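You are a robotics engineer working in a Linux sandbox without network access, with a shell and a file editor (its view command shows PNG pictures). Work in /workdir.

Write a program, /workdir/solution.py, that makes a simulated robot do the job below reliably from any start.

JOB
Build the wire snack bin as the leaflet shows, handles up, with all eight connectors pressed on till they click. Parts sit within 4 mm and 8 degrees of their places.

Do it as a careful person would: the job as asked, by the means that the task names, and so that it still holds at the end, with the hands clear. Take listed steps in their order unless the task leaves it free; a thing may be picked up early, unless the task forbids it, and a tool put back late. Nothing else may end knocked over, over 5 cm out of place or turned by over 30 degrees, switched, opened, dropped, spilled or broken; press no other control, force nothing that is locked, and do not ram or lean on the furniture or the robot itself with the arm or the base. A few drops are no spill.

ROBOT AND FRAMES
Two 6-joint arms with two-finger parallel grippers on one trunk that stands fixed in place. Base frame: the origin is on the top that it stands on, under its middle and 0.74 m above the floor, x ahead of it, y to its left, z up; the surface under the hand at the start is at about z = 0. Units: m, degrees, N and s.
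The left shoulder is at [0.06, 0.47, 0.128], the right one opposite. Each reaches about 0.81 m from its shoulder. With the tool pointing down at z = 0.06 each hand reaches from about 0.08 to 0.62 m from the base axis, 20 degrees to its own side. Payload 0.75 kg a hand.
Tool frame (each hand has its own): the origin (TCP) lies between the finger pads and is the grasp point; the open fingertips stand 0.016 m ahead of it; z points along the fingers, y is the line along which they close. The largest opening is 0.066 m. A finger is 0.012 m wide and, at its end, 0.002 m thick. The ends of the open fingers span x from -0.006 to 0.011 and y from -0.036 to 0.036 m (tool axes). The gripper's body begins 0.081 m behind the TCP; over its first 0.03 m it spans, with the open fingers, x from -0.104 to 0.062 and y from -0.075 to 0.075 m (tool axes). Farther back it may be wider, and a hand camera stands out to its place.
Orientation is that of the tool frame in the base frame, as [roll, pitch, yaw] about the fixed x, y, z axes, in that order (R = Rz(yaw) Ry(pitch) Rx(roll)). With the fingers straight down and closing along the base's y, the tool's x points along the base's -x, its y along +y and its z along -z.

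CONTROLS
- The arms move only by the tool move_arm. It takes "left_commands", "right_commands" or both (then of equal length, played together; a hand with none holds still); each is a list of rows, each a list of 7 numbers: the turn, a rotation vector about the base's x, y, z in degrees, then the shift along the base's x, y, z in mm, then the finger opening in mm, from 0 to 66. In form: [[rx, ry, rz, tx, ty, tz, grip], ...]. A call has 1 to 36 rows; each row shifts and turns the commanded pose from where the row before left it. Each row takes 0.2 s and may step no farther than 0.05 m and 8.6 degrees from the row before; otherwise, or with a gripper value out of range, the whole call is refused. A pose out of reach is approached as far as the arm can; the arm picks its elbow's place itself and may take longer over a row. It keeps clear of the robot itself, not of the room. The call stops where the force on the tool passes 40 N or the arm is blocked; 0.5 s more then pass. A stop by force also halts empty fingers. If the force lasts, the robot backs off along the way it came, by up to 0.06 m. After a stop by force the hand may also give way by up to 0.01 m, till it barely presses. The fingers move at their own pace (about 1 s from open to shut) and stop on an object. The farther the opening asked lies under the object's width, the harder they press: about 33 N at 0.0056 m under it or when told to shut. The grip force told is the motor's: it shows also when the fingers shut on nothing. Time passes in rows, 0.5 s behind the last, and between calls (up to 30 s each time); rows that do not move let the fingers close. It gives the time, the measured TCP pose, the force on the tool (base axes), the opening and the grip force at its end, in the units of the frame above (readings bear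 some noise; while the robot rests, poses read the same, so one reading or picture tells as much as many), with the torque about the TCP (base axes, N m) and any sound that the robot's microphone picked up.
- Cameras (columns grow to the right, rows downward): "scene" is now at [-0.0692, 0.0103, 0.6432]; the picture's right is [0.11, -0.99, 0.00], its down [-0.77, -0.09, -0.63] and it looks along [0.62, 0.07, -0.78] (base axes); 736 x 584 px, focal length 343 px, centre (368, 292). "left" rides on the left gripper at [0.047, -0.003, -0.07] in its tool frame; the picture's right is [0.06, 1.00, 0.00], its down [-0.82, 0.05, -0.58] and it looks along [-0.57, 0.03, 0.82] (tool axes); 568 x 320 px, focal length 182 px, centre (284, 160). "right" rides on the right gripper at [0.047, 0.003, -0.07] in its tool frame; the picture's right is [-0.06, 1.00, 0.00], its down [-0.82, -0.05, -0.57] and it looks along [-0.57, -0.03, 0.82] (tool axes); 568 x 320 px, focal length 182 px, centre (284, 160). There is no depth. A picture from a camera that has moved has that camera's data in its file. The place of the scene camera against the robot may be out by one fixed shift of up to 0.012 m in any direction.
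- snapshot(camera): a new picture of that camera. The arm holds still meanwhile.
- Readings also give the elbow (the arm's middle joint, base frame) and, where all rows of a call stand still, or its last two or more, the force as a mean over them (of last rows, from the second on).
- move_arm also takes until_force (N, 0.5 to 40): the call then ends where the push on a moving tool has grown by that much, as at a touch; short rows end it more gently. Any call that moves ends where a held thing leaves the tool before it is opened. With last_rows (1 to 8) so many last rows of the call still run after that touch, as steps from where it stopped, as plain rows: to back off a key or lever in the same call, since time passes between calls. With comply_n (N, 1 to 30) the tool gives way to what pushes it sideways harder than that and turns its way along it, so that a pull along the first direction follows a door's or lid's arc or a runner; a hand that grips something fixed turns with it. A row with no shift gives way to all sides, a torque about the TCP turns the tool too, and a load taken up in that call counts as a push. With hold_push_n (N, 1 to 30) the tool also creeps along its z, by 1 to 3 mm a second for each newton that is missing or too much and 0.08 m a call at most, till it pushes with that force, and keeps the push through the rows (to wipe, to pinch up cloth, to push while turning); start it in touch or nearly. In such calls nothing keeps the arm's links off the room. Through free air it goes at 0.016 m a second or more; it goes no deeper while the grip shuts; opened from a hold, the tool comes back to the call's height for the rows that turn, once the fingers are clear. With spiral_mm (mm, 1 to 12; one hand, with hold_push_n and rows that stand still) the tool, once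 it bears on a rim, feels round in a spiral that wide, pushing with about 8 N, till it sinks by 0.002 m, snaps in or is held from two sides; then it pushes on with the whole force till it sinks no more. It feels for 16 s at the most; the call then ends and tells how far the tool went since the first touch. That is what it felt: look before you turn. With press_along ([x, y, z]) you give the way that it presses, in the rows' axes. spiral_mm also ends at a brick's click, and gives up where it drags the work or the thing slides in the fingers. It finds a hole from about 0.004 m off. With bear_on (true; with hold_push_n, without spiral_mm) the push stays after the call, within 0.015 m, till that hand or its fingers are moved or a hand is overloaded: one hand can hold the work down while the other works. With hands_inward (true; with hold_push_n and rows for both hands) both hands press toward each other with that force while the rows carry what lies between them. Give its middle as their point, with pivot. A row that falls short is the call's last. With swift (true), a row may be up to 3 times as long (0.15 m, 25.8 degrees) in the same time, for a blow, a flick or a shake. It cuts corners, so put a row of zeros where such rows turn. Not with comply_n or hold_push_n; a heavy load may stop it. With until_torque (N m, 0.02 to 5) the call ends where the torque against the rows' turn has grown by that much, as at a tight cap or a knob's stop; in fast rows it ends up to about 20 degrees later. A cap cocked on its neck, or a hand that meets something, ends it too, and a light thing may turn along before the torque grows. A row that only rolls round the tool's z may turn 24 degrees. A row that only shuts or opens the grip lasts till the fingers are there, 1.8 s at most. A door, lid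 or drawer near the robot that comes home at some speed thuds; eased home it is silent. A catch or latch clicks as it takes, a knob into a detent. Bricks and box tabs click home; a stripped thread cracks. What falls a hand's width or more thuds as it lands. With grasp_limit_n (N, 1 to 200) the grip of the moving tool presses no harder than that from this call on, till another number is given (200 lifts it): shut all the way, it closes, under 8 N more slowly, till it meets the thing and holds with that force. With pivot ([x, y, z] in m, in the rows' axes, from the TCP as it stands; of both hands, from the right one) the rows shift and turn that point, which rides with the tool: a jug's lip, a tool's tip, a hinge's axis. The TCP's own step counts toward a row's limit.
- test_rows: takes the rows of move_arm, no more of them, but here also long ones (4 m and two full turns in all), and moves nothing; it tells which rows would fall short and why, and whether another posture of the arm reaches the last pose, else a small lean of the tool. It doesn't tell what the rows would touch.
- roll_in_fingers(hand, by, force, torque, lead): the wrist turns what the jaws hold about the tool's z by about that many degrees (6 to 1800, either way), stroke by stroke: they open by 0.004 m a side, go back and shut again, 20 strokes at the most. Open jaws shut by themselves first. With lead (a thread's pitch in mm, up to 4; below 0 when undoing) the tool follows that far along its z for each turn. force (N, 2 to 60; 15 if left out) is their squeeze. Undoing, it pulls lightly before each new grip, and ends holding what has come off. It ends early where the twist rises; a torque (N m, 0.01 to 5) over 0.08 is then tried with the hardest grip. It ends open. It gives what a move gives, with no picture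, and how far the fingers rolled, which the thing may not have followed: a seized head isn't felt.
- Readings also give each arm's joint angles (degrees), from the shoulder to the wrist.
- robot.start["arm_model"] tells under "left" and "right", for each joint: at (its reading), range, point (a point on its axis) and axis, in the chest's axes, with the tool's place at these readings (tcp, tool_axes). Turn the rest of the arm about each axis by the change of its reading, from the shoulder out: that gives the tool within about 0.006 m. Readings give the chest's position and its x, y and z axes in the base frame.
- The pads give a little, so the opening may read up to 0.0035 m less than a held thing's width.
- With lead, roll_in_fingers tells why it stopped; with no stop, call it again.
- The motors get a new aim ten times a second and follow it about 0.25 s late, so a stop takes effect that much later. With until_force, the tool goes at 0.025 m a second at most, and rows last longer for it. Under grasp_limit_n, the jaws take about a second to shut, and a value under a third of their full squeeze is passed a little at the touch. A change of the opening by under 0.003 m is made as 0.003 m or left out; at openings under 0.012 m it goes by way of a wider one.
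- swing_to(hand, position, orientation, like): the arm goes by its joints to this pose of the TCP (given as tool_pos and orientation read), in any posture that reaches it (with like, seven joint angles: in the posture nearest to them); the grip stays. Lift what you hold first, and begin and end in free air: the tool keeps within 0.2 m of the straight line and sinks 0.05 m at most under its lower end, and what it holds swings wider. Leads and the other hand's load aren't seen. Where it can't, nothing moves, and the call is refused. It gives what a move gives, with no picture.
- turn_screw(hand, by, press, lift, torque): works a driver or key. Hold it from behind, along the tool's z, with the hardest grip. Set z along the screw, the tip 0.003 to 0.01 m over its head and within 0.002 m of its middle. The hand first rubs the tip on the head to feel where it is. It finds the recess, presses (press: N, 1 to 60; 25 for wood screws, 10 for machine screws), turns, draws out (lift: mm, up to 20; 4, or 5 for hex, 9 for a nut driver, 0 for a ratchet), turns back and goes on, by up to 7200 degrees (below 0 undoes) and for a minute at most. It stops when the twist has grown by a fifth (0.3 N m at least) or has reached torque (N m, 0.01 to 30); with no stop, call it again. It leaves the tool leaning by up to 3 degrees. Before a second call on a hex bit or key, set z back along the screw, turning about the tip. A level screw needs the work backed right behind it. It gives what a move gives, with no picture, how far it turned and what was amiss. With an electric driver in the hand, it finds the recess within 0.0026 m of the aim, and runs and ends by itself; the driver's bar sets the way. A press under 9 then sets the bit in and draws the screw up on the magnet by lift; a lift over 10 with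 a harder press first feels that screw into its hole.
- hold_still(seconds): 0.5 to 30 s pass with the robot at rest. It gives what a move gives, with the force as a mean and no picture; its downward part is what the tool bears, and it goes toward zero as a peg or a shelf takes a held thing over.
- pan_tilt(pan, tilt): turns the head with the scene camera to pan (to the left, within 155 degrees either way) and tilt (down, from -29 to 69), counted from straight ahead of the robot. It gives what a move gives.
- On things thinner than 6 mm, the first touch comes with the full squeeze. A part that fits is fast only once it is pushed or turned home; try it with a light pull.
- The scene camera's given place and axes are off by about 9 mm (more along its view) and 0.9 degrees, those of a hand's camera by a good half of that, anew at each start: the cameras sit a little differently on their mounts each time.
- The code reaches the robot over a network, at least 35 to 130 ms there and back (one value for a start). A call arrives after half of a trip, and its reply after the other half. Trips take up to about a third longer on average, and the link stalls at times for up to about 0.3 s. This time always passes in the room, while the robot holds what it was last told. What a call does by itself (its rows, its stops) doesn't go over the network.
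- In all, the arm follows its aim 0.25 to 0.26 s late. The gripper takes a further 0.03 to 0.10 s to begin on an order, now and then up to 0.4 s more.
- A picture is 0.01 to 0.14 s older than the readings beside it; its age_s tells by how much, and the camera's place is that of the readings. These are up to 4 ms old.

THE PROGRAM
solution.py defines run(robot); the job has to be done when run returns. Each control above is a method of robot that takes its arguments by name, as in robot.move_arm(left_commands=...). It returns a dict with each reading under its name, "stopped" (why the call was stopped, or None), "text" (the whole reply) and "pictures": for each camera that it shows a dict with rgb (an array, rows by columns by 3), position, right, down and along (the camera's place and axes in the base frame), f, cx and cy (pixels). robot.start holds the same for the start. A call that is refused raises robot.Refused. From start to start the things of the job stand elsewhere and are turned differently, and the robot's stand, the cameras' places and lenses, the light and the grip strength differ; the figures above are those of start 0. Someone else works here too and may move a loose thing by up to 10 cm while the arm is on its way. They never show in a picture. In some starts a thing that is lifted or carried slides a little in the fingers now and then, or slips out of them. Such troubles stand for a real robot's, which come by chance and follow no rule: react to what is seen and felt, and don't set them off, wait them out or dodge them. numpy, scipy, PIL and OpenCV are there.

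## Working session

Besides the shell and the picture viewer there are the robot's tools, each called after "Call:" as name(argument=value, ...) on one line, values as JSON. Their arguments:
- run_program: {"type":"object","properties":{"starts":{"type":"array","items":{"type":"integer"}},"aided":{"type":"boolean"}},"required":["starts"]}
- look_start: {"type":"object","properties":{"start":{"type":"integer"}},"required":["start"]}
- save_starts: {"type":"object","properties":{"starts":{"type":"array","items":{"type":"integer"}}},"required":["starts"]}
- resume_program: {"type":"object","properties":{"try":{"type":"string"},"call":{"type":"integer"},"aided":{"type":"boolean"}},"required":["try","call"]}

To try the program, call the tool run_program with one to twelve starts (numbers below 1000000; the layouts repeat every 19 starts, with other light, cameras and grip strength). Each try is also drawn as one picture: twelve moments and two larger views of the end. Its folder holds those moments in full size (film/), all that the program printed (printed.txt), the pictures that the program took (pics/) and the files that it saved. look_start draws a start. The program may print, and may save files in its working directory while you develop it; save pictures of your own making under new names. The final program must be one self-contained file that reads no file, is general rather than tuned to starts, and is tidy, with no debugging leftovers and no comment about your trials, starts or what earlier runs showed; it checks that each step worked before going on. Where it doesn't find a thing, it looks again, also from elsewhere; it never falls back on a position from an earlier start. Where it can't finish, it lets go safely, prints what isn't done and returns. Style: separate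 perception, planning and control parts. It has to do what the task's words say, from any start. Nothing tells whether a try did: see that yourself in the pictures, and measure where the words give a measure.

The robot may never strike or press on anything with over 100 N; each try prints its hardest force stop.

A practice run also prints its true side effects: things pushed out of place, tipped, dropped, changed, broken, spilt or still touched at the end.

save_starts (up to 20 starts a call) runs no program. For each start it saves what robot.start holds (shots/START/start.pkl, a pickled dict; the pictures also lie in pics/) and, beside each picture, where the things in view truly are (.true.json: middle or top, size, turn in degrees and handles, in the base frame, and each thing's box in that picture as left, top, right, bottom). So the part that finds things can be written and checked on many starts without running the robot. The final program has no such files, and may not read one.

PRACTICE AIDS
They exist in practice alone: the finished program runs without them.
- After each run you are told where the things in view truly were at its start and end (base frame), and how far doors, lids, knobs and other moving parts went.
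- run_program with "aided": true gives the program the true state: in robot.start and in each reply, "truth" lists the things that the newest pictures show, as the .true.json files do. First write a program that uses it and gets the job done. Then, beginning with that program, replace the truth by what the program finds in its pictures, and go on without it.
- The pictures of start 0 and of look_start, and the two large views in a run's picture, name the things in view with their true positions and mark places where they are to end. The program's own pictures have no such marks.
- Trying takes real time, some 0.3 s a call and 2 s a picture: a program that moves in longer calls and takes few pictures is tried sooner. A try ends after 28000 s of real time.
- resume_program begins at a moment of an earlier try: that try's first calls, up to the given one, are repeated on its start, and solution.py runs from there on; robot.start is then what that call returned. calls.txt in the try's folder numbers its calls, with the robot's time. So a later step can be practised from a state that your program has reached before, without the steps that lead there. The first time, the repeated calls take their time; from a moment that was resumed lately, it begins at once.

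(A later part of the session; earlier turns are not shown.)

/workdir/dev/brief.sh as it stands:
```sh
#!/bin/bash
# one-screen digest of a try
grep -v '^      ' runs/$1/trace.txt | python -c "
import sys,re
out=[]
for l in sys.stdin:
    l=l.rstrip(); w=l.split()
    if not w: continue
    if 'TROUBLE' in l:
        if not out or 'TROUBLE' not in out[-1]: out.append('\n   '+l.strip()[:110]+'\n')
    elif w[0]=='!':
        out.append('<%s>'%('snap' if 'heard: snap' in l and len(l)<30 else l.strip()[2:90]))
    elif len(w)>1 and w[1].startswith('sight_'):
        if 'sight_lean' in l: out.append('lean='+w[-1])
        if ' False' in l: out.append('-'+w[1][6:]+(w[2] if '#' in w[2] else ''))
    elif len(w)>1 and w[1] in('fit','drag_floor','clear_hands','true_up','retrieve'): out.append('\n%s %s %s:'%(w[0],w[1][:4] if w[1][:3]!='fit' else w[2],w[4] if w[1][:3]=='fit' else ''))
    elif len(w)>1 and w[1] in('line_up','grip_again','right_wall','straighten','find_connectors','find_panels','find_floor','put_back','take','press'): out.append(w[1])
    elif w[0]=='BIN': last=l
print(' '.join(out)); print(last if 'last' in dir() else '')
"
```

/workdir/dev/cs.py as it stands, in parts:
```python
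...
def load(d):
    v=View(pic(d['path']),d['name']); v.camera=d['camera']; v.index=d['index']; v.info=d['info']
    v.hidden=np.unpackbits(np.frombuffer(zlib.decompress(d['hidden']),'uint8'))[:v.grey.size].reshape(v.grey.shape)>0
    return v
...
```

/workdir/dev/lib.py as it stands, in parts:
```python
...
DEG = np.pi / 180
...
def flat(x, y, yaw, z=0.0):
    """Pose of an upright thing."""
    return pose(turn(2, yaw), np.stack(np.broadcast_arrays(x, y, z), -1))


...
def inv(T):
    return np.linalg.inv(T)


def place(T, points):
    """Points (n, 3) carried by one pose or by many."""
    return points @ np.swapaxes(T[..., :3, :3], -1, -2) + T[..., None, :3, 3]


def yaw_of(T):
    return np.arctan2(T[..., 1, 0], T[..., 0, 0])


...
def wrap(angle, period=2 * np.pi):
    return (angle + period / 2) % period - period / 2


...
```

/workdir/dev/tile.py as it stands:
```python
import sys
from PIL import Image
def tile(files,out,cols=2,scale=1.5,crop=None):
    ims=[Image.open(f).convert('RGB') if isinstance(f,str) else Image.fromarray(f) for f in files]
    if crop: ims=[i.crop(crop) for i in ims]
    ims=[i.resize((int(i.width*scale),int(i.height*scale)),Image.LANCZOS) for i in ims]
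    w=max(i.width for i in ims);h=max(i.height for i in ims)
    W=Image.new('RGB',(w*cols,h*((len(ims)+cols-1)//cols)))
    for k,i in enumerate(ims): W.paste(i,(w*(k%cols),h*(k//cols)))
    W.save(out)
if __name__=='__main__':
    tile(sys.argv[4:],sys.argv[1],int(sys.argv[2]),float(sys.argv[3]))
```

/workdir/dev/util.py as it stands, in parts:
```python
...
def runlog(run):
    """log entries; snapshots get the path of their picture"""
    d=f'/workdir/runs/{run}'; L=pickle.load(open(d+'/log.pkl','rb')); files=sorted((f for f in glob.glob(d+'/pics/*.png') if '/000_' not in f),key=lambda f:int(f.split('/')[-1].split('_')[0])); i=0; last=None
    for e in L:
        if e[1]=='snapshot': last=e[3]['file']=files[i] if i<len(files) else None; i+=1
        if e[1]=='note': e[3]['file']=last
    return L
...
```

Call:
run_program(starts=[63,80,81,82,83,84,85,86,87,88,89,91], aided=true)

```text
start 63: the program ran to its end; ended at 927 s after 541 calls; force stops 0; side effects: none; picture: runs/020_start63/film.png
truly, at the start (base frame, m): wire floor panel middle [0.518, 0.073, 0.008], turned 98.0 degrees; long wire panel middle [0.464, -0.288, 0.073], turned 176.0 degrees; short wire panel middle [0.467, -0.24, 0.062], turned 176.0 degrees; long wire panel middle [0.471, -0.192, 0.073], turned 176.0 degrees; short wire panel middle [0.474, -0.145, 0.062], turned 176.0 degrees; foot connector middle [0.621, 0.342, 0.022], turned 86.0 degrees; top connector middle [0.487, 0.393, 0.019], turned 142.0 degrees; foot connector middle [0.549, 0.347, 0.022], turned -159.0 degrees; top connector middle [0.502, 0.469, 0.019], turned 60.0 degrees; foot connector middle [0.339, 0.459, 0.018], turned 155.0 degrees; top connector middle [0.631, 0.44, 0.019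], turned 130.0 degrees; foot connector middle [0.324, 0.374, 0.018], turned -177.0 degrees; top connector middle [0.426, 0.435, 0.019], turned 86.0 degrees; connector tray middle [0.524, 0.389, 0.006], turned 86.0 degrees; wire bin leaflet middle [0.173, 0.019, 0.133], turned 95.0 degrees; panel tray middle [0.469, -0.219, 0.011], turned 86.0 degrees
truly, at the end (base frame, m): wire floor panel middle [0.392, 0.14, 0.008], turned 94.0 degrees; long wire panel middle [0.466, 0.146, 0.089], turned -85.0 degrees; short wire panel middle [0.4, 0.03, 0.078], turned 5.0 degrees; long wire panel middle [0.317, 0.134, 0.089], turned -86.0 degrees; short wire panel middle [0.383, 0.25, 0.078], turned 5.0 degrees; foot connector middle [0.326, 0.024, 0.024], turned 3.0 degrees; top connector middle [0.309, 0.244, 0.127], turned 95.0 degrees; foot connector middle [0.475, 0.036, 0.024], turned 93.0 degrees; top connector middle [0.326, 0.024, 0.127], turned -175.0 degrees; foot connector middle [0.309, 0.244, 0.024], turned 6.0 degrees; top connector middle [0.474, 0.037, 0.127], turned 94.0 degrees; foot connector middle [0.458, 0.255, 0.024], turned 92.0 degrees; top connector middle [0.457, 0.256, 0.127], turned 5.0 degrees; connector tray middle [0.524, 0.389, 0.006], turned 86.0 degrees; panel tray middle [0.469, -0.219, 0.011], turned 86.0 degrees
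Setback: no foot connector can be gripped
Setback: no foot connector can be gripped
The bin is built.
calls 541 pics 116 wall 1302 cpu 61

start 80: the program ran to its end; ended at 866 s after 564 calls; force stops 0; side effects: none; picture: runs/020_start80/film.png
truly, at the start (base frame, m): wire floor panel middle [0.55, 0.002, 0.008], turned -105.0 degrees; long wire panel middle [0.561, -0.368, 0.073], turned -173.0 degrees; short wire panel middle [0.555, -0.321, 0.062], turned -173.0 degrees; long wire panel middle [0.55, -0.273, 0.073], turned -173.0 degrees; short wire panel middle [0.544, -0.226, 0.062], turned -173.0 degrees; foot connector middle [0.597, 0.302, 0.022], turned -99.0 degrees; top connector middle [0.377, 0.344, 0.015], turned 92.0 degrees; foot connector middle [0.672, 0.364, 0.022], turned 38.0 degrees; top connector middle [0.528, 0.369, 0.019], turned 76.0 degrees; foot connector middle [0.531, 0.269, 0.022], turned -178.0 degrees; top connector middle [0.471, 0.251, 0.019], turned 90.0 degrees; foot connector middle [0.616, 0.368, 0.022], turned -179.0 degrees; top connector middle [0.46, 0.359, 0.019], turned 81.0 degrees; panel tray middle [0.553, -0.299, 0.011], turned 97.0 degrees
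truly, at the end (base frame, m): wire floor panel middle [0.541, 0.016, 0.008], turned 38.0 degrees; long wire panel middle [0.496, 0.075, 0.089], turned 38.0 degrees; short wire panel middle [0.454, -0.052, 0.078], turned 128.0 degrees; long wire panel middle [0.587, -0.043, 0.089], turned 38.0 degrees; short wire panel middle [0.628, 0.084, 0.078], turned 128.0 degrees; foot connector middle [0.673, 0.024, 0.024], turned -52.0 degrees; top connector middle [0.673, 0.025, 0.127], turned -143.0 degrees; foot connector middle [0.581, 0.143, 0.024], turned 128.0 degrees; top connector middle [0.409, 0.007, 0.127], turned 127.0 degrees; foot connector middle [0.408, 0.008, 0.024], turned -52.0 degrees; top connector middle [0.583, 0.142, 0.127], turned 127.0 degrees; foot connector middle [0.5, -0.111, 0.024], turned -52.0 degrees; top connector middle [0.5, -0.111, 0.127], turned 38.0 degrees; panel tray middle [0.553, -0.299, 0.011], turned 97.0 degrees; connector tray middle [0.572, 0.292, 0.006], turned 90.0 degrees
The bin is built.
calls 564 pics 113 wall 1406 cpu 50

start 81: the program ran to its end; ended at 803 s after 502 calls; force stops 0; side effects: none; picture: runs/020_start81/film.png
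truly, at the start (base frame, m): wire floor panel middle [0.497, 0.131, 0.008], turned 19.0 degrees; long wire panel middle [0.527, -0.263, 0.073], turned 176.0 degrees; short wire panel middle [0.531, -0.215, 0.062], turned 176.0 degrees; long wire panel middle [0.535, -0.167, 0.073], turned 176.0 degrees; short wire panel middle [0.538, -0.12, 0.062], turned 176.0 degrees; foot connector middle [0.618, 0.347, 0.022], turned 91.0 degrees; top connector middle [0.484, 0.346, 0.019], turned 91.0 degrees; foot connector middle [0.561, 0.455, 0.022], turned -30.0 degrees; top connector middle [0.409, 0.415, 0.019], turned 180.0 degrees; foot connector middle [0.551, 0.346, 0.022], turned 91.0 degrees; top connector middle [0.414, 0.468, 0.019], turned -48.0 degrees; foot connector middle [0.502, 0.446, 0.022], turned -80.0 degrees; top connector middle [0.346, 0.382, 0.015], turned 31.0 degrees; wire bin leaflet middle [0.175, 0.115, 0.133], turned 90.0 degrees; panel tray middle [0.533, -0.194, 0.011], turned 86.0 degrees; connector tray middle [0.517, 0.386, 0.006], turned 91.0 degrees
truly, at the end (base frame, m): wire floor panel middle [0.419, 0.168, 0.008], turned -1.0 degrees; long wire panel middle [0.419, 0.243, 0.089], turned -1.0 degrees; short wire panel middle [0.529, 0.166, 0.078], turned -91.0 degrees; long wire panel middle [0.418, 0.093, 0.089], turned -1.0 degrees; short wire panel middle [0.309, 0.17, 0.078], turned -91.0 degrees; foot connector middle [0.31, 0.244, 0.024], turned -91.0 degrees; top connector middle [0.309, 0.244, 0.127], turned 179.0 degrees; foot connector middle [0.308, 0.094, 0.024], turned 0.0 degrees; top connector middle [0.308, 0.094, 0.127], turned -89.0 degrees; foot connector middle [0.53, 0.241, 0.024], turned -2.0 degrees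; top connector middle [0.528, 0.091, 0.127], turned 0.0 degrees; foot connector middle [0.528, 0.091, 0.024], turned -90.0 degrees; top connector middle [0.529, 0.242, 0.127], turned -89.0 degrees; connector tray middle [0.517, 0.386, 0.006], turned 91.0 degrees; panel tray middle [0.533, -0.194, 0.011], turned 86.0 degrees
Setback: the right arm was stopped on its way
The bin is built.
calls 502 pics 97 wall 1143 cpu 45

start 82: the program ran to its end; ended at 855 s after 562 calls; force stops 0; side effects: none; picture: runs/020_start82/film.png
truly, at the start (base frame, m): wire floor panel middle [0.518, 0.072, 0.008], turned 98.0 degrees; long wire panel middle [0.464, -0.288, 0.073], turned 176.0 degrees; short wire panel middle [0.467, -0.241, 0.062], turned 176.0 degrees; long wire panel middle [0.471, -0.192, 0.073], turned 176.0 degrees; short wire panel middle [0.474, -0.145, 0.062], turned 176.0 degrees; foot connector middle [0.621, 0.342, 0.022], turned 86.0 degrees; top connector middle [0.487, 0.393, 0.019], turned 142.0 degrees; foot connector middle [0.549, 0.347, 0.022], turned -159.0 degrees; top connector middle [0.502, 0.469, 0.019], turned 60.0 degrees; foot connector middle [0.339, 0.459, 0.018], turned 155.0 degrees; top connector middle [0.631, 0.44, 0.019], turned 130.0 degrees; foot connector middle [0.324, 0.374, 0.018], turned -177.0 degrees; top connector middle [0.426, 0.435, 0.019], turned 86.0 degrees; connector tray middle [0.524, 0.388, 0.006], turned 86.0 degrees; panel tray middle [0.469, -0.219, 0.011], turned 86.0 degrees; wire bin leaflet middle [0.173, 0.019, 0.133], turned 95.0 degrees
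truly, at the end (base frame, m): wire floor panel middle [0.389, 0.13, 0.008], turned 94.0 degrees; long wire panel middle [0.464, 0.135, 0.089], turned -86.0 degrees; short wire panel middle [0.398, 0.02, 0.078], turned 4.0 degrees; long wire panel middle [0.315, 0.124, 0.089], turned -86.0 degrees; short wire panel middle [0.381, 0.24, 0.078], turned 5.0 degrees; foot connector middle [0.323, 0.015, 0.024], turned 4.0 degrees; top connector middle [0.324, 0.014, 0.127], turned 96.0 degrees; foot connector middle [0.472, 0.026, 0.024], turned -176.0 degrees; top connector middle [0.456, 0.245, 0.127], turned 93.0 degrees; foot connector middle [0.456, 0.246, 0.024], turned -87.0 degrees; top connector middle [0.473, 0.026, 0.127], turned 96.0 degrees; foot connector middle [0.306, 0.234, 0.024], turned -175.0 degrees; top connector middle [0.307, 0.234, 0.127], turned 6.0 degrees; connector tray middle [0.524, 0.388, 0.006], turned 86.0 degrees; panel tray middle [0.469, -0.219, 0.011], turned 86.0 degrees
The bin is built.
calls 562 pics 108 wall 1288 cpu 48

start 83: the program ran to its end; ended at 872 s after 539 calls; force stops 0; side effects: none; picture: runs/020_start83/film.png
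truly, at the start (base frame, m): wire floor panel middle [0.51, 0.154, 0.008], turned -34.0 degrees; long wire panel middle [0.519, -0.2, 0.073], turned -175.0 degrees; short wire panel middle [0.515, -0.153, 0.062], turned -175.0 degrees; long wire panel middle [0.511, -0.104, 0.073], turned -175.0 degrees; short wire panel middle [0.507, -0.057, 0.062], turned -175.0 degrees; foot connector middle [0.606, 0.431, 0.022], turned -16.0 degrees; top connector middle [0.469, 0.419, 0.019], turned 4.0 degrees; foot connector middle [0.609, 0.518, 0.022], turned 159.0 degrees; top connector middle [0.348, 0.492, 0.015], turned 18.0 degrees; foot connector middle [0.543, 0.395, 0.022], turned 90.0 degrees; top connector middle [0.417, 0.519, 0.019], turned -45.0 degrees; foot connector middle [0.514, 0.503, 0.022], turned 106.0 degrees; top connector middle [0.324, 0.431, 0.015], turned 163.0 degrees; connector tray middle [0.51, 0.435, 0.006], turned 90.0 degrees; panel tray middle [0.513, -0.131, 0.011], turned 95.0 degrees
truly, at the end (base frame, m): wire floor panel middle [0.432, 0.202, 0.008], turned 1.0 degrees; long wire panel middle [0.431, 0.277, 0.089], turned 0.0 degrees; short wire panel middle [0.542, 0.203, 0.078], turned -90.0 degrees; long wire panel middle [0.432, 0.127, 0.089], turned 1.0 degrees; short wire panel middle [0.322, 0.201, 0.078], turned -90.0 degrees; foot connector middle [0.543, 0.128, 0.024], turned -89.0 degrees; top connector middle [0.542, 0.129, 0.127], turned 1.0 degrees; foot connector middle [0.322, 0.276, 0.024], turned -178.0 degrees; top connector middle [0.321, 0.276, 0.127], turned 2.0 degrees; foot connector middle [0.323, 0.126, 0.024], turned -89.0 degrees; top connector middle [0.322, 0.126, 0.127], turned 89.0 degrees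; foot connector middle [0.542, 0.278, 0.024], turned 1.0 degrees; top connector middle [0.541, 0.278, 0.127], turned 91.0 degrees; connector tray middle [0.51, 0.435, 0.006], turned 90.0 degrees; panel tray middle [0.499, -0.199, 0.011], turned 96.0 degrees
Setback: the short panel slipped out
Setback: no short panel is to be seen
The bin is built.
calls 539 pics 110 wall 1229 cpu 59

start 84: the program ran to its end; ended at 835 s after 542 calls; force stops 0; side effects: none; picture: runs/020_start84/film.png
truly, at the start (base frame, m): wire floor panel middle [0.493, 0.085, 0.008], turned 148.0 degrees; long wire panel middle [0.516, -0.285, 0.073], turned 178.0 degrees; short wire panel middle [0.518, -0.238, 0.062], turned 178.0 degrees; long wire panel middle [0.52, -0.19, 0.073], turned 178.0 degrees; short wire panel middle [0.521, -0.142, 0.062], turned 178.0 degrees; foot connector middle [0.33, 0.479, 0.018], turned 123.0 degrees; top connector middle [0.475, 0.341, 0.019], turned 90.0 degrees; foot connector middle [0.599, 0.399, 0.022], turned -52.0 degrees; top connector middle [0.417, 0.345, 0.019], turned 132.0 degrees; foot connector middle [0.542, 0.342, 0.022], turned 90.0 degrees; top connector middle [0.408, 0.425, 0.019], turned -170.0 degrees; foot connector middle [0.542, 0.422, 0.022], turned 90.0 degrees; top connector middle [0.332, 0.385, 0.015], turned -162.0 degrees; connector tray middle [0.509, 0.382, 0.006], turned 90.0 degrees; wire bin leaflet middle [0.207, 0.124, 0.133], turned 88.0 degrees
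truly, at the end (base frame, m): wire floor panel middle [0.448, 0.089, 0.008], turned -113.0 degrees; long wire panel middle [0.379, 0.118, 0.089], turned 67.0 degrees; short wire panel middle [0.404, -0.012, 0.078], turned 157.0 degrees; long wire panel middle [0.516, 0.06, 0.089], turned 67.0 degrees; short wire panel middle [0.49, 0.19, 0.078], turned -23.0 degrees; foot connector middle [0.336, 0.017, 0.024], turned 69.0 degrees; top connector middle [0.473, -0.041, 0.127], turned -114.0 degrees; foot connector middle [0.56, 0.161, 0.024], turned -114.0 degrees; top connector middle [0.559, 0.161, 0.127], turned 158.0 degrees; foot connector middle [0.422, 0.219, 0.024], turned 67.0 degrees; top connector middle [0.336, 0.017, 0.127], turned -23.0 degrees; foot connector middle [0.474, -0.042, 0.024], turned 68.0 degrees; top connector middle [0.422, 0.219, 0.127], turned 66.0 degrees; connector tray middle [0.509, 0.382, 0.006], turned 90.0 degrees; panel tray middle [0.518, -0.216, 0.011], turned 88.0 degrees; wire bin leaflet middle [0.207, 0.124, 0.133], turned 88.0 degrees
Setback: no grip suits the top connector
The bin is built.
calls 542 pics 106 wall 1235 cpu 48

start 85: the program ran to its end; ended at 839 s after 497 calls; force stops 0; side effects: none; picture: runs/020_start85/film.png
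truly, at the start (base frame, m): wire floor panel middle [0.482, 0.136, 0.008], turned -27.0 degrees; long wire panel middle [0.528, -0.281, 0.073], turned -179.0 degrees; short wire panel middle [0.527, -0.234, 0.062], turned -179.0 degrees; long wire panel middle [0.526, -0.185, 0.073], turned -179.0 degrees; short wire panel middle [0.525, -0.138, 0.062], turned -179.0 degrees; foot connector middle [0.625, 0.404, 0.022], turned 98.0 degrees; top connector middle [0.492, 0.384, 0.019], turned 98.0 degrees; foot connector middle [0.613, 0.483, 0.022], turned 98.0 degrees; top connector middle [0.416, 0.463, 0.019], turned -94.0 degrees; foot connector middle [0.429, 0.405, 0.022], turned 63.0 degrees; top connector middle [0.327, 0.443, 0.015], turned 93.0 degrees; foot connector middle [0.559, 0.477, 0.022], turned 89.0 degrees; top connector middle [0.325, 0.354, 0.015], turned -86.0 degrees; panel tray middle [0.527, -0.212, 0.011], turned 91.0 degrees; connector tray middle [0.52, 0.429, 0.006], turned 98.0 degrees
truly, at the end (base frame, m): wire floor panel middle [0.433, 0.192, 0.008], turned 0.0 degrees; long wire panel middle [0.432, 0.267, 0.089], turned 0.0 degrees; short wire panel middle [0.323, 0.192, 0.078], turned -90.0 degrees; long wire panel middle [0.433, 0.117, 0.089], turned 0.0 degrees; short wire panel middle [0.543, 0.192, 0.078], turned -90.0 degrees; foot connector middle [0.543, 0.267, 0.024], turned 90.0 degrees; top connector middle [0.543, 0.118, 0.127], turned 179.0 degrees; foot connector middle [0.323, 0.267, 0.024], turned 2.0 degrees; top connector middle [0.323, 0.117, 0.127], turned -90.0 degrees; foot connector middle [0.543, 0.117, 0.024], turned 1.0 degrees; top connector middle [0.543, 0.267, 0.127], turned -90.0 degrees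; foot connector middle [0.323, 0.117, 0.024], turned 0.0 degrees; top connector middle [0.323, 0.266, 0.127], turned 1.0 degrees; connector tray middle [0.52, 0.429, 0.006], turned 98.0 degrees; panel tray middle [0.527, -0.212, 0.011], turned 91.0 degrees
The bin is built.
calls 497 pics 92 wall 1213 cpu 45

start 86: the program ran to its end; ended at 916 s after 583 calls; force stops 0; side effects: none; picture: runs/020_start86/film.png
truly, at the start (base frame, m): wire floor panel middle [0.608, -0.029, 0.008], turned 96.0 degrees; long wire panel middle [0.515, -0.396, 0.073], turned 156.0 degrees; short wire panel middle [0.534, -0.352, 0.062], turned 156.0 degrees; long wire panel middle [0.553, -0.308, 0.073], turned 156.0 degrees; short wire panel middle [0.572, -0.264, 0.062], turned 156.0 degrees; foot connector middle [0.39, 0.287, 0.018], turned -71.0 degrees; top connector middle [0.527, 0.277, 0.019], turned -74.0 degrees; foot connector middle [0.656, 0.359, 0.022], turned -4.0 degrees; top connector middle [0.519, 0.372, 0.019], turned 87.0 degrees; foot connector middle [0.633, 0.269, 0.022], turned 2.0 degrees; top connector middle [0.578, 0.369, 0.019], turned -153.0 degrees; foot connector middle [0.375, 0.388, 0.018], turned -166.0 degrees; top connector middle [0.468, 0.339, 0.019], turned 88.0 degrees; connector tray middle [0.567, 0.295, 0.006], turned 88.0 degrees; wire bin leaflet middle [0.213, -0.093, 0.133], turned 75.0 degrees; panel tray middle [0.543, -0.332, 0.011], turned 66.0 degrees
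truly, at the end (base frame, m): wire floor panel middle [0.461, 0.019, 0.008], turned 82.0 degrees; long wire panel middle [0.534, 0.009, 0.089], turned -98.0 degrees; short wire panel middle [0.444, -0.089, 0.078], turned -8.0 degrees; long wire panel middle [0.387, 0.03, 0.089], turned -98.0 degrees; short wire panel middle [0.476, 0.128, 0.078], turned -8.0 degrees; foot connector middle [0.402, 0.139, 0.024], turned -10.0 degrees; top connector middle [0.518, -0.1, 0.127], turned 83.0 degrees; foot connector middle [0.371, -0.079, 0.024], turned -97.0 degrees; top connector middle [0.402, 0.139, 0.127], turned -98.0 degrees; foot connector middle [0.519, -0.101, 0.024], turned -99.0 degrees; top connector middle [0.55, 0.118, 0.127], turned -98.0 degrees; foot connector middle [0.551, 0.117, 0.024], turned -98.0 degrees; top connector middle [0.371, -0.079, 0.127], turned -98.0 degrees; panel tray middle [0.543, -0.332, 0.011], turned 66.0 degrees; connector tray middle [0.567, 0.295, 0.006], turned 88.0 degrees
The bin is built.
calls 583 pics 110 wall 1424 cpu 48

start 87: the program ran to its end; ended at 1156 s after 646 calls; force stops 0; side effects: none; picture: runs/020_start87/film.png
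truly, at the start (base frame, m): wire floor panel middle [0.483, 0.139, 0.008], turned 10.0 degrees; long wire panel middle [0.504, -0.268, 0.073], turned -167.0 degrees; short wire panel middle [0.493, -0.222, 0.062], turned -167.0 degrees; long wire panel middle [0.482, -0.174, 0.073], turned -167.0 degrees; short wire panel middle [0.471, -0.128, 0.062], turned -167.0 degrees; foot connector middle [0.563, 0.355, 0.022], turned 54.0 degrees; top connector middle [0.479, 0.353, 0.019], turned 90.0 degrees; foot connector middle [0.331, 0.343, 0.018], turned 129.0 degrees; top connector middle [0.326, 0.464, 0.015], turned -119.0 degrees; foot connector middle [0.626, 0.437, 0.022], turned -150.0 degrees; top connector middle [0.41, 0.403, 0.019], turned 171.0 degrees; foot connector middle [0.478, 0.405, 0.022], turned -173.0 degrees; top connector middle [0.416, 0.468, 0.019], turned 173.0 degrees; panel tray middle [0.488, -0.2, 0.011], turned 103.0 degrees; wire bin leaflet middle [0.187, 0.038, 0.133], turned 96.0 degrees; connector tray middle [0.513, 0.393, 0.006], turned 90.0 degrees
truly, at the end (base frame, m): wire floor panel middle [0.421, 0.162, 0.008], turned 5.0 degrees; long wire panel middle [0.414, 0.238, 0.089], turned 5.0 degrees; short wire panel middle [0.53, 0.172, 0.078], turned -85.0 degrees; long wire panel middle [0.427, 0.088, 0.089], turned 5.0 degrees; short wire panel middle [0.311, 0.154, 0.078], turned -85.0 degrees; foot connector middle [0.306, 0.228, 0.024], turned -174.0 degrees; top connector middle [0.536, 0.097, 0.127], turned 96.0 degrees; foot connector middle [0.525, 0.246, 0.024], turned -87.0 degrees; top connector middle [0.524, 0.246, 0.127], turned 6.0 degrees; foot connector middle [0.537, 0.097, 0.024], turned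 -86.0 degrees; top connector middle [0.317, 0.079, 0.127], turned 6.0 degrees; foot connector middle [0.318, 0.079, 0.024], turned 96.0 degrees; top connector middle [0.305, 0.229, 0.127], turned -176.0 degrees; connector tray middle [0.513, 0.393, 0.006], turned 90.0 degrees; panel tray middle [0.485, -0.218, 0.011], turned 104.0 degrees
Setback: no foot connector can be gripped
Setback: no foot connector can be gripped
Setback: no foot connector can be gripped
Setback: the short panel slipped out
Setback: no short panel is to be seen
The bin is built.
calls 646 pics 155 wall 1581 cpu 103

start 88: the program ran to its end; ended at 897 s after 569 calls; force stops 1, the hardest at 40 N; side effects: none; picture: runs/020_start88/film.png
truly, at the start (base frame, m): wire floor panel middle [0.531, 0.077, 0.008], turned -104.0 degrees; long wire panel middle [0.548, -0.297, 0.073], turned -179.0 degrees; short wire panel middle [0.547, -0.25, 0.062], turned -179.0 degrees; long wire panel middle [0.546, -0.201, 0.073], turned -179.0 degrees; short wire panel middle [0.545, -0.154, 0.062], turned -179.0 degrees; foot connector middle [0.611, 0.358, 0.022], turned 57.0 degrees; top connector middle [0.438, 0.355, 0.019], turned 28.0 degrees; foot connector middle [0.61, 0.425, 0.022], turned 90.0 degrees; top connector middle [0.54, 0.459, 0.019], turned 24.0 degrees; foot connector middle [0.54, 0.388, 0.022], turned -119.0 degrees; top connector middle [0.333, 0.427, 0.015], turned 100.0 degrees; foot connector middle [0.322, 0.359, 0.018], turned 130.0 degrees; top connector middle [0.448, 0.442, 0.019], turned -38.0 degrees; wire bin leaflet middle [0.203, 0.075, 0.133], turned 92.0 degrees; connector tray middle [0.51, 0.385, 0.006], turned 90.0 degrees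; panel tray middle [0.546, -0.228, 0.011], turned 91.0 degrees
truly, at the end (base frame, m): wire floor panel middle [0.409, 0.145, 0.008], turned -86.0 degrees; long wire panel middle [0.334, 0.14, 0.089], turned -86.0 degrees; short wire panel middle [0.4, 0.255, 0.078], turned 4.0 degrees; long wire panel middle [0.483, 0.152, 0.089], turned -86.0 degrees; short wire panel middle [0.416, 0.036, 0.078], turned 4.0 degrees; foot connector middle [0.342, 0.03, 0.024], turned -86.0 degrees; top connector middle [0.474, 0.261, 0.127], turned 95.0 degrees; foot connector middle [0.475, 0.261, 0.024], turned 4.0 degrees; top connector middle [0.342, 0.031, 0.128], turned 5.0 degrees; foot connector middle [0.492, 0.041, 0.024], turned 94.0 degrees; top connector middle [0.326, 0.25, 0.127], turned 6.0 degrees; foot connector middle [0.326, 0.249, 0.024], turned -176.0 degrees; top connector middle [0.491, 0.042, 0.127], turned 4.0 degrees; connector tray middle [0.51, 0.385, 0.006], turned 90.0 degrees; panel tray middle [0.546, -0.228, 0.011], turned 91.0 degrees
Not done: a top connector did not click
calls 569 pics 118 wall 1573 cpu 50

start 89: the program ran to its end; ended at 832 s after 506 calls; force stops 0; side effects: none; picture: runs/020_start89/film.png
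truly, at the start (base frame, m): wire floor panel middle [0.495, 0.082, 0.008], turned -153.0 degrees; long wire panel middle [0.519, -0.283, 0.073], turned -173.0 degrees; short wire panel middle [0.514, -0.236, 0.062], turned -173.0 degrees; long wire panel middle [0.508, -0.188, 0.073], turned -173.0 degrees; short wire panel middle [0.502, -0.14, 0.062], turned -173.0 degrees; foot connector middle [0.623, 0.412, 0.022], turned 64.0 degrees; top connector middle [0.336, 0.4, 0.015], turned -85.0 degrees; foot connector middle [0.502, 0.386, 0.022], turned 54.0 degrees; top connector middle [0.495, 0.458, 0.019], turned 94.0 degrees; foot connector middle [0.567, 0.383, 0.022], turned 94.0 degrees; top connector middle [0.421, 0.444, 0.019], turned -7.0 degrees; foot connector middle [0.32, 0.469, 0.018], turned 37.0 degrees; top connector middle [0.574, 0.487, 0.019], turned -144.0 degrees; wire bin leaflet middle [0.179, 0.003, 0.133], turned 95.0 degrees; panel tray middle [0.511, -0.214, 0.011], turned 97.0 degrees; connector tray middle [0.531, 0.421, 0.006], turned 94.0 degrees
truly, at the end (base frame, m): wire floor panel middle [0.415, 0.185, 0.008], turned -171.0 degrees; long wire panel middle [0.402, 0.259, 0.089], turned 9.0 degrees; short wire panel middle [0.306, 0.168, 0.078], turned -81.0 degrees; long wire panel middle [0.426, 0.112, 0.089], turned 9.0 degrees; short wire panel middle [0.523, 0.204, 0.078], turned -81.0 degrees; foot connector middle [0.536, 0.129, 0.024], turned 99.0 degrees; top connector middle [0.51, 0.278, 0.127], turned -79.0 degrees; foot connector middle [0.294, 0.242, 0.024], turned -82.0 degrees; top connector middle [0.293, 0.241, 0.127], turned -170.0 degrees; foot connector middle [0.318, 0.094, 0.024], turned -81.0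 degrees; top connector middle [0.317, 0.095, 0.127], turned 9.0 degrees; foot connector middle [0.511, 0.277, 0.024], turned -172.0 degrees; top connector middle [0.535, 0.13, 0.127], turned -81.0 degrees; connector tray middle [0.531, 0.421, 0.006], turned 94.0 degrees; panel tray middle [0.511, -0.214, 0.011], turned 97.0 degrees
The bin is built.
calls 506 pics 95 wall 1181 cpu 49

start 91: the program ran to its end; ended at 910 s after 553 calls; force stops 0; side effects: none; picture: runs/020_start91/film.png
truly, at the start (base frame, m): wire floor panel middle [0.489, 0.092, 0.008], turned 124.0 degrees; long wire panel middle [0.473, -0.289, 0.073], turned 166.0 degrees; short wire panel middle [0.484, -0.243, 0.062], turned 166.0 degrees; long wire panel middle [0.496, -0.196, 0.073], turned 166.0 degrees; short wire panel middle [0.508, -0.15, 0.062], turned 166.0 degrees; foot connector middle [0.61, 0.345, 0.022], turned 90.0 degrees; top connector middle [0.476, 0.345, 0.019], turned 90.0 degrees; foot connector middle [0.618, 0.462, 0.022], turned 154.0 degrees; top connector middle [0.485, 0.442, 0.019], turned -15.0 degrees; foot connector middle [0.543, 0.345, 0.022], turned 90.0 degrees; top connector middle [0.35, 0.381, 0.015], turned 94.0 degrees; foot connector middle [0.543, 0.425, 0.022], turned 90.0 degrees; top connector middle [0.421, 0.404, 0.019], turned 114.0 degrees; wire bin leaflet middle [0.183, 0.14, 0.133], turned 83.0 degrees; panel tray middle [0.489, -0.222, 0.011], turned 76.0 degrees; connector tray middle [0.51, 0.385, 0.006], turned 90.0 degrees
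truly, at the end (base frame, m): wire floor panel middle [0.463, 0.101, 0.008], turned -104.0 degrees; long wire panel middle [0.391, 0.118, 0.089], turned 75.0 degrees; short wire panel middle [0.435, -0.006, 0.078], turned -14.0 degrees; long wire panel middle [0.535, 0.082, 0.089], turned 76.0 degrees; short wire panel middle [0.491, 0.207, 0.078], turned -14.0 degrees; foot connector middle [0.563, 0.189, 0.024], turned 164.0 degrees; top connector middle [0.562, 0.188, 0.127], turned 166.0 degrees; foot connector middle [0.417, 0.226, 0.024], turned -104.0 degrees; top connector middle [0.418, 0.225, 0.127], turned 165.0 degrees; foot connector middle [0.508, -0.025, 0.024], turned -15.0 degrees; top connector middle [0.508, -0.025, 0.127], turned -106.0 degrees; foot connector middle [0.363, 0.013, 0.024], turned 166.0 degrees; top connector middle [0.363, 0.012, 0.127], turned -105.0 degrees; connector tray middle [0.51, 0.385, 0.006], turned 90.0 degrees; panel tray middle [0.49, -0.222, 0.011], turned 76.0 degrees; wire bin leaflet middle [0.183, 0.14, 0.133], turned 83.0 degrees
The bin is built.
calls 553 pics 115 wall 1335 cpu 56
```

```bash
cd /workdir; for s in 63 81 83 87 88; do echo "== $s"; bash dev/brief.sh 020_start$s | cut -c1-330; done
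```

```text
== 63

2 clea : find_panels find_connectors 
41 foot 1: 
   TROUBLE in fetch_connector no foot connector can be gripped
 
53 clea : find_floor find_panels find_connectors 
69 foot 1: take line_up press <snap> 
93 drag : take 
109 drag : 
109 foot 2: 
   TROUBLE in fetch_connector no foot connector can be gripped
 
118 clea : find_floor find_panels find_connectors 
135 foot 2: take line_up press <snap> 
166 foot 3: take line_up press <snap> 
194 foot 0: take line_up -floorleft#60 press <snap> 
218 long 0: take take line_up -floorleft#66 straighten 
264 long 2: take take line_up straighten 
310 short 1: take take line_up -floorright#85 straighten 
356 short 3: take take line_up straighten 
403 top 1: take line_up -floorleft#100 press <snap> 
434 top 2: take line_up -floorright#102 -floorleft#104 press <snap> 
465 top 3: take line_up press <snap> 
501 top 0: take line_up -floorleft#112 press <snap> 
532 true : lean=-1.2 lean=-0.3 
539 clea :
   BIN [-0.1  3.   0.5] f[-110 -75 24 y2 t0] f[-110 75 24 y-2 t0] f[110 -75 24 y-1 t0] f[110 75 24 y-1 t0] l[-0 -75 89 y-0 t0] l[-1 74 89 y1 t1] s[-111 -0 78 y1 t0] s[110 -0 78 y1 t0] t[-110 -75 127 y1 t0] t[-111 74 127 y1 t0] t[109 74 127 y-0 t0] t[110 -75 127 y1 t0]
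== 81

2 clea : 
   TROUBLE in calibrate the right arm was stopped on its way
 
12 clea : find_panels find_connectors 
54 foot 0: take line_up press <snap> 
78 drag : take 
94 drag : 
94 foot 1: take line_up press <snap> 
118 foot 2: take line_up press <snap> 
142 foot 3: take line_up press <snap> 
165 long 0: take take line_up straighten 
212 long 2: take take line_up straighten 
256 short 1: take take line_up straighten 
305 short 3: take take line_up straighten 
353 top 0: take line_up -floorleft#81 press <snap> 
390 top 1: take line_up -floorright#83 -floorleft#85 press <snap> 
425 top 2: take line_up -floorleft#89 -wall press <snap> 
461 top 3: take line_up -floorleft#93 press <snap> 
493 true : lean=-0.2 lean=-0.7 
500 clea :
   BIN [ 0.3 -4.8  4.9] f[-110 -75 24 y1 t0] f[-110 75 24 y-0 t0] f[110 -75 24 y1 t0] f[110 75 24 y-1 t0] l[-1 75 89 y-0 t0] l[0 -75 89 y-0 t0] s[-110 1 78 y-0 t0] s[110 0 78 y-0 t0] t[-110 -75 127 y2 t0] t[-111 75 127 y-0 t0] t[109 76 127 y2 t0] t[110 -75 127 y1 t0]
== 83

2 clea : find_panels find_connectors 
41 foot 1: take line_up press <snap> 
66 drag : take 
82 drag : 
82 foot 0: take line_up press <snap> 
111 foot 2: take line_up press <snap> 
135 foot 3: take line_up press <snap> 
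160 long 0: take take line_up straighten 
203 long 2: take take line_up -floorleft#50 straighten 
247 short 1: take <257 stopped in row 4 (right hand): the held thing left the tool; the commanded pose is n> 
   TROUBLE in lift the short panel slipped out
 
257 clea : find_floor find_panels find_connectors 
281 short 1: take take line_up -floorleft#74 straighten 
327 short 3: 
   TROUBLE in fetch_panel no short panel is to be seen
 
328 clea : find_floor find_panels find_connectors 
343 short 3: take take line_up -floorleft#90 straighten 
391 top 0: take line_up -floorleft#94 press <snap> 
428 top 1: take line_up -floorright#96 -floorleft#98 press <snap> 
460 top 2: take line_up -floorleft#102 press <snap> 
497 top 3: take line_up -floorright#104 -floorleft#106 press <snap> 
530 true : lean=0.6 lean=-1.2 
537 clea :
   BIN [ 0.1 -2.6  1.8] f[-110 -75 24 y0 t0] f[-110 75 24 y1 t0] f[110 -75 24 y0 t0] f[110 75 24 y0 t0] l[-1 -75 89 y0 t1] l[-1 75 89 y-1 t0] s[-111 0 78 y-1 t0] s[110 0 78 y-1 t0] t[-111 -75 127 y-2 t0] t[-111 75 127 y1 t0] t[109 -74 127 y0 t1] t[109 75 127 y0 t0]
== 87

2 clea : find_panels find_connectors 
44 foot 0: 
   TROUBLE in fetch_connector no foot connector can be gripped
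 
53 clea : find_floor find_panels find_connectors 
71 foot 0: 
   TROUBLE in fetch_connector no foot connector can be gripped
 
80 clea : find_floor find_panels find_connectors 
96 foot 0: 
   TROUBLE in fetch_connector no foot connector can be gripped
 
105 clea : find_floor find_panels find_connectors 
123 foot 0: take line_up press <snap> 
157 drag : take 
173 drag : 
173 foot 1: take line_up press <snap> 
202 foot 2: take line_up press <snap> 
227 foot 3: take line_up press <snap> 
252 long 0: take take line_up -floorleft#87 straighten 
300 long 2: take take line_up straighten 
348 short 1: take <358 stopped in row 5 (right hand): the held thing left the tool; the commanded pose is n> 
   TROUBLE in lift the short panel slipped out
 
358 clea : find_floor find_panels find_connectors 
382 short 1: take take line_up straighten 
431 short 3: 
   TROUBLE in fetch_panel no short panel is to be seen
 
432 clea : find_floor find_panels find_connectors 
451 short 3: take take line_up straighten 
496 top 0: take line_up press <snap> 
535 top 1: take line_up -floorleft#143 -wall press <snap> 
566 top 2: take line_up -wall press <snap> 
604 top 3: take line_up -floorright#149 -floorleft#151 press <snap> 
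637 true : lean=0.8 lean=-0.8 
644 clea :
   BIN [-0.3  2.7 -4.2] f[-110 -75 24 y1 t0] f[-110 75 24 y1 t0] f[110 -75 24 y-1 t0] f[110 75 24 y-2 t0] l[-1 -75 89 y0 t0] l[-1 76 89 y0 t0] s[-111 1 78 y0 t0] s[109 1 78 y0 t0] t[-111 -75 127 y1 t0] t[-111 76 127 y-1 t0] t[109 -75 127 y1 t0] t[109 75 127 y1 t0]
== 88

2 clea : -floorright#4 -floorright#8 find_panels find_connectors 
45 foot 0: take line_up press <snap> 
70 drag : take 
86 drag : 
86 foot 1: take line_up press <snap> 
111 foot 3: -connectorleft#32 find_connectors take line_up press <snap> 
143 foot 2: take line_up -floorleft#41 press <snap> 
168 long 0: take take line_up straighten 
214 long 2: take take line_up -floorright#54 straighten 
258 short 3: take take line_up -floorright#63 -floorright#66 straighten 
307 short 1: take take line_up -wall -floorright#78 straighten 
359 top 0: take line_up -floorright#82 -floorleft#84 -wall press <snap> 
393 top 1: take line_up -floorright#86 -floorleft#88 -wall press -floorright#89 -floorleft#91 grip_again -floorleft#93 take press -floorright#94 -floorleft#96 grip_again -floorleft#98 take press <465 stopped in row 1 (left hand): the force on the tool passed its limit at 40 N (the re> -floorright#99 -floorleft#101 grip_again -fl
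494 top 3: take line_up press <snap> 
530 top 2: take line_up -floorleft#114 press <snap> 
560 true : -floorright#116 lean=0.1 lean=-1.1 
567 clea :
   BIN [-0.2  2.1  2.6] f[-110 -75 24 y-0 t0] f[-110 75 24 y-0 t0] f[110 -75 24 y-0 t0] f[110 75 24 y-0 t0] l[0 75 89 y-0 t0] l[1 -75 89 y-0 t0] s[-109 1 78 y-0 t0] s[110 0 78 y-0 t0] t[-109 -74 127 y-0 t0] t[-109 75 128 y1 t0] t[111 -74 127 y1 t0] t[111 75 127 y2 t0]
```

```bash
cd /workdir; grep -E 'sight_connector ' runs/020_start63/trace.txt | head -12;  grep -E 'sight_connector ' runs/020_start87/trace.txt | head -17; echo; cat dev/seg.sh; bash dev/seg.sh 020_start88 393 494 | grep -vE 'sight_floor' | cut -c1-170
```

```text
   44 sight_connector left#20 True [  0.27  -0.16 -12.45   1.98   1.29   1.26]
   47 sight_connector left#21 True [ 0.    0.   13.37 -2.34 -2.06 -0.13]
   50 sight_connector left#22 True [  0.     0.   -15.34   2.43   1.84   0.07]
   53 sight_connector left#23 True [ 0.    0.   12.32 -2.38 -1.69 -0.49]
   71 sight_connector left#31 True [-0.1  -0.32 -0.34  1.15 -1.67  0.76]
   112 sight_connector left#38 True [  0.28  -0.34 -14.38   1.94   0.89   1.48]
   114 sight_connector left#39 True [ 0.    0.   14.85  0.11 -0.08 -0.22]
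   116 sight_connector left#40 True [  0.     0.   -13.94  -0.05   0.11   0.27]
   118 sight_connector left#41 True [ 0.    0.   13.83  0.31 -0.3  -0.32]
   138 sight_connector left#49 True [  0.41  -0.45 -11.97   1.21   1.08   1.22]
   140 sight_connector left#50 True [ 0.    0.   -0.03  0.33 -0.07 -0.03]
   168 sight_connector left#53 True [ 0.03 -0.03  0.54 -0.54  0.    0.54]
   47 sight_connector left#21 True [ -0.06  -0.45 -11.84   1.49   0.96   1.63]
   49 sight_connector left#22 True [ 0.    0.   11.84 -1.29  0.18  0.02]
   51 sight_connector left#23 True [  0.     0.   -11.51   1.11  -0.23  -0.29]
   53 sight_connector left#24 True [ 0.    0.   11.66 -0.95  0.49  0.35]
   74 sight_connector left#33 True [ -0.06  -0.35 -11.76   1.16   0.82   1.81]
   76 sight_connector left#34 True [ 0.    0.   11.9  -0.94  0.44 -0.22]
   78 sight_connector left#35 True [  0.     0.   -11.92   0.79  -0.72  -0.39]
   80 sight_connector left#36 True [ 0.    0.   11.96 -1.02  0.52  0.49]
   99 sight_connector left#44 True [-0.14 -0.71 10.87  1.66  0.59  0.48]
   101 sight_connector left#45 True [  0.     0.   -13.34  -0.3    0.34   0.18]
   103 sight_connector left#46 True [  0.     0.   -10.2   -0.19  -0.29  -0.26]
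   105 sight_connector left#47 True [ 0.    0.   12.14 -0.62  0.3  -0.01]
   126 sight_connector left#56 True [ -0.14  -0.6  -12.31   1.34   0.91   1.94]
   128 sight_connector left#57 True [ 0.    0.   14.36 -1.09  0.18 -0.47]
   130 sight_connector left#58 True [ 0.    0.    9.7   0.9  -0.36 -0.27]
   132 sight_connector left#59 True [ 0.    0.    1.46 -0.01  0.39  0.6 ]
   175 sight_connector left#68 True [ -0.17   0.15 -13.36   1.21   1.07   0.79]

#!/bin/bash
# seg.sh RUN from to : trace lines between two call numbers
python - "$@" <<'Q'
import sys,re
r,a,b=sys.argv[1],int(sys.argv[2]),int(sys.argv[3]); n=0
for l in open(f'/workdir/runs/{r}/trace.txt'):
    m=re.match(r'[ !]*(\d+) ',l)
    if m: n=int(m[1])
    if a<=n<=b and 'checkpoint' not in l: print(re.sub(r' +',' ',re.sub(r'wall \d+ cpu.*','',l.rstrip()))[:int(sys.argv[4]) if len(sys.argv)>4 else 150])
Q
393 fit top connector 1 
393 fit_connector top connector 1 
393 fetch_connector top connector 
 395 sight_connector left#85 True [-0.21 -0.03 0.2 -0.78 -0.38 0.51]
395 take left 
400 lift left 
401 bring_in 1 
401 line_up 1 
 406 sight_held_connector left#88 True [ 0.88 0.31 1.97 0.33 -0.14 0.21]
 406 sight_wall False [0. 0. 0. 0. 0. 0.]
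 406 sight_wall True [ 0.23 0.95 -0.48 -1.21 -0.84 -0.58]
406 lower left 
 entry [0.24 1.7 ]
 407 [-0.08 -0.04 -0.08 -1.79 1.19 33.31] F [ 2.8 -3.8 1.1] w 34.6 (-2 2 z33 t0 y0)
 408 [-0.15 -0.09 0.35 0.39 2.84 31.6 ] F [ 3.5 -3.7 1. ] w 34.6 (0 3 z31 t1 y2)
 409 [-0.16 -0.13 0.54 0.54 2.97 27.85] F [ 3.1 -4.5 0.9] w 34.6 (0 4 z28 t1 y2)
409 sink left 
 410 [-0.35 -0.43 0.48 0.66 2.34 23.28] F [ 3.2 -3.4 1.2] w 34.6 (0 3 z23 t1 y2)
 411 [-0.51 -0.6 0.52 0.98 2.05 21.72] F [ 3. -3.9 1.7] w 34.6 (0 3 z21 t1 y2)
 412 [-0.53 -0.67 0.44 -0.5 1.32 17.95] F [ 3. -4.2 1.3] w 34.6 (-1 2 z17 t1 y2)
 413 [-0.66 -0.67 0.09 -1.99 1.2 12.81] F [ 3.8 -5.6 1.5] w 34.6 (-2 2 z13 t1 y2)
 414 [-1.2 -1.4 0.3 -1.85 0.46 11.62] F [ 0.9 -3.6 2.9] w 34.6 (-2 1 z11 t2 y2)
 415 [-1.64 -1.65 0.45 -1.33 -0.87 11.5 ] F [ 1.5 -3.9 4.6] w 34.6 (-2 -0 z11 t3 y2)
 416 [-1.9 -1.89 0.57 -1.48 -0.88 11.5 ] F [ 0.9 -3.2 5.4] w 34.6 (-2 -0 z11 t3 y2)
 417 [-0.96 -0.93 0.08 -1.08 -2.59 10.38] F [-5.1 5.1 11.2] w 34.6 (-2 -2 z10 t1 y2)
417 press
 418 [-1.24 -1.04 -0.24 -0.84 -3.85 9.26] F [ 0.6 -0.3 17. ] w 34.6 (-1 -3 z9 t2 y2)
 419 [-1.35 -1.14 -0.44 -1.03 -3.62 8.99] F [ 1.6 -2.6 17. ] w 34.6 (-1 -2 z9 t2 y0)
 420 [-1.39 -1.28 -0.69 -0.96 -3.62 8.81] F [ 0.4 -0.5 15.7] w 34.6 (-1 -2 z9 t2 y0)
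 421 [-1.2 -1.36 -1.69 -1.13 -2.67 7.39] F [ 1.3 -0.4 16.7] w 34.7 (-2 -1 z7 t3 y0)
 422 [-1.27 -1.18 -1.74 -1.69 -3.37 6.26] F [ 2.3 -1.9 21.2] w 34.7 (-2 -1 z6 t2 y0)
 423 [-1.32 -0.96 -1.53 -1.77 -3.59 5.1 ] F [ 1.5 -2.4 22.9] w 34.6 (-2 -1 z5 t2 y0)
 424 [-1.42 -1.19 -1.26 -2.02 -5.14 3.69] F [ 2.3 -4.1 25.9] w 34.6 (-2 -1 z4 t2 y0)
 425 [-1.13 -1.06 -1.86 -3.68 -4.29 0.57] F [ 2.8 -4.8 24.3] w 34.6 (-3 1 z1 t2 y3)
 426 [-1.27 -1.1 -1.63 -4.48 -4.53 -0.15] F [ 2.4 -2.9 28.5] w 34.5 (-4 2 z1 t2 y2)
 427 [-1.61 -1.35 -2.08 -4.19 -5.79 0.21] F [ 1.4 -1.7 2.3] w 34.5 (-4 1 z1 t2 y0)
427 let_go left 
 428 [-1.57 -1.35 -2.1 -4.35 -5.54 -0.02] F [ 0.9 -1.7 0.7] w 47.5 (-3 1 z1 t1 y0)
 429 [-1.14 -1.04 -1.88 -4.56 10.97 37.41] F [-0.4 1.2 -1.2] w 47.5 (-3 1 z1 t1 y0)
429 find_in_seat top connector 1 
 432 sight_seated True [-1.05 -0.52 -0.25 1.52 1.55 2.11]
432 fit_connector top connector 1 
432 grip_again 
433 take_fitted 
436 take left 
441 press
451 let_go left 
453 find_in_seat top connector 1 
 456 sight_seated True [-0.52 -0.66 0.11 1.11 1.62 2.16]
456 fit_connector top connector 1 
456 grip_again 
456 take_fitted 
459 take left 
464 press
 ! 465 stopped in row 1 (left hand): the force on the tool passed its limit at 40 N (the readings are from after the stop); the commanded pose is now 
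466 let_go left 
468 find_in_seat top connector 1 
 471 sight_seated True [ 0.27 -0.75 0.02 0.75 -0.34 2.27]
471 fit_connector top connector 1 
471 grip_again 
471 take_fitted 
474 take left 
479 press
489 let_go left 
491 find_in_seat top connector 1 
 494 sight_seated True [ 0.14 -0.55 0.09 -0.68 0.23 2.25]
 BIN [-0.2 2.1 2.4] f[-110 -75 24 y-0 t0] f[-110 75 24 y-0 t0] f[110 -75 24 y-0 t0] f[110 75 24 y-0 t0] l[-0 75 89 y-0 t0] l[0 -74 89 y-0 t0] s[-110 0
494 next_seat 
494 fit top connector 3 
494 fit_connector top connector 3 
494 fetch_connector top connector 
```

```bash
cd /workdir; cat > /tmp/b1.py <<'E'
from util import *
L=runlog('020_start88')
F=flat(.409,.145,-86*DEG)
b=pickle.load(open('runs/020_start88/ck_393.pkl','rb')); 
if abs(wrap(yaw_of(F)-yaw_of(b.room.floor)))>1.5: F=F@flat(0,0,np.pi)
for e in L:
    if e[1]=='move_arm' and (e[0] in (406,414,417,421,425,426,429) or 440<e[0]<452 or 463<e[0]<467 or 478<e[0]<490):
        o=[]
        for t in e[3]['truth']:
            p=place(inv(F),np.array([t['centre']]))[0]*1000
            if ('connector' in t['name'] or 'wire panel' in t['name']) and 'tray' not in t['name'] and -140<p[0]<20 and -20<p[1]<110:
                o.append('%s[%.0f %.0f %.0f y%.0f t%.0f %d-%d]'%(t['name'][0],*p,wrap(t['yaw']*DEG-yaw_of(F),np.pi/2)/DEG,t['tilt'],*np.array(t['foot_top_z'])*1000))
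        print(e[0],e[3]['left_ft_force'],*sorted(o))
E
dev/py /tmp/b1.py
```

```text
Traceback (most recent call last):
  File "/tmp/b1.py", line 4, in <module>
    b=pickle.load(open('runs/020_start88/ck_393.pkl','rb'));
                  ~~~~^^^^^^^^^^^^^^^^^^^^^^^^^^^^^^^^^^^^
FileNotFoundError: [Errno 2] No such file or directory: 'runs/020_start88/ck_393.pkl'
```

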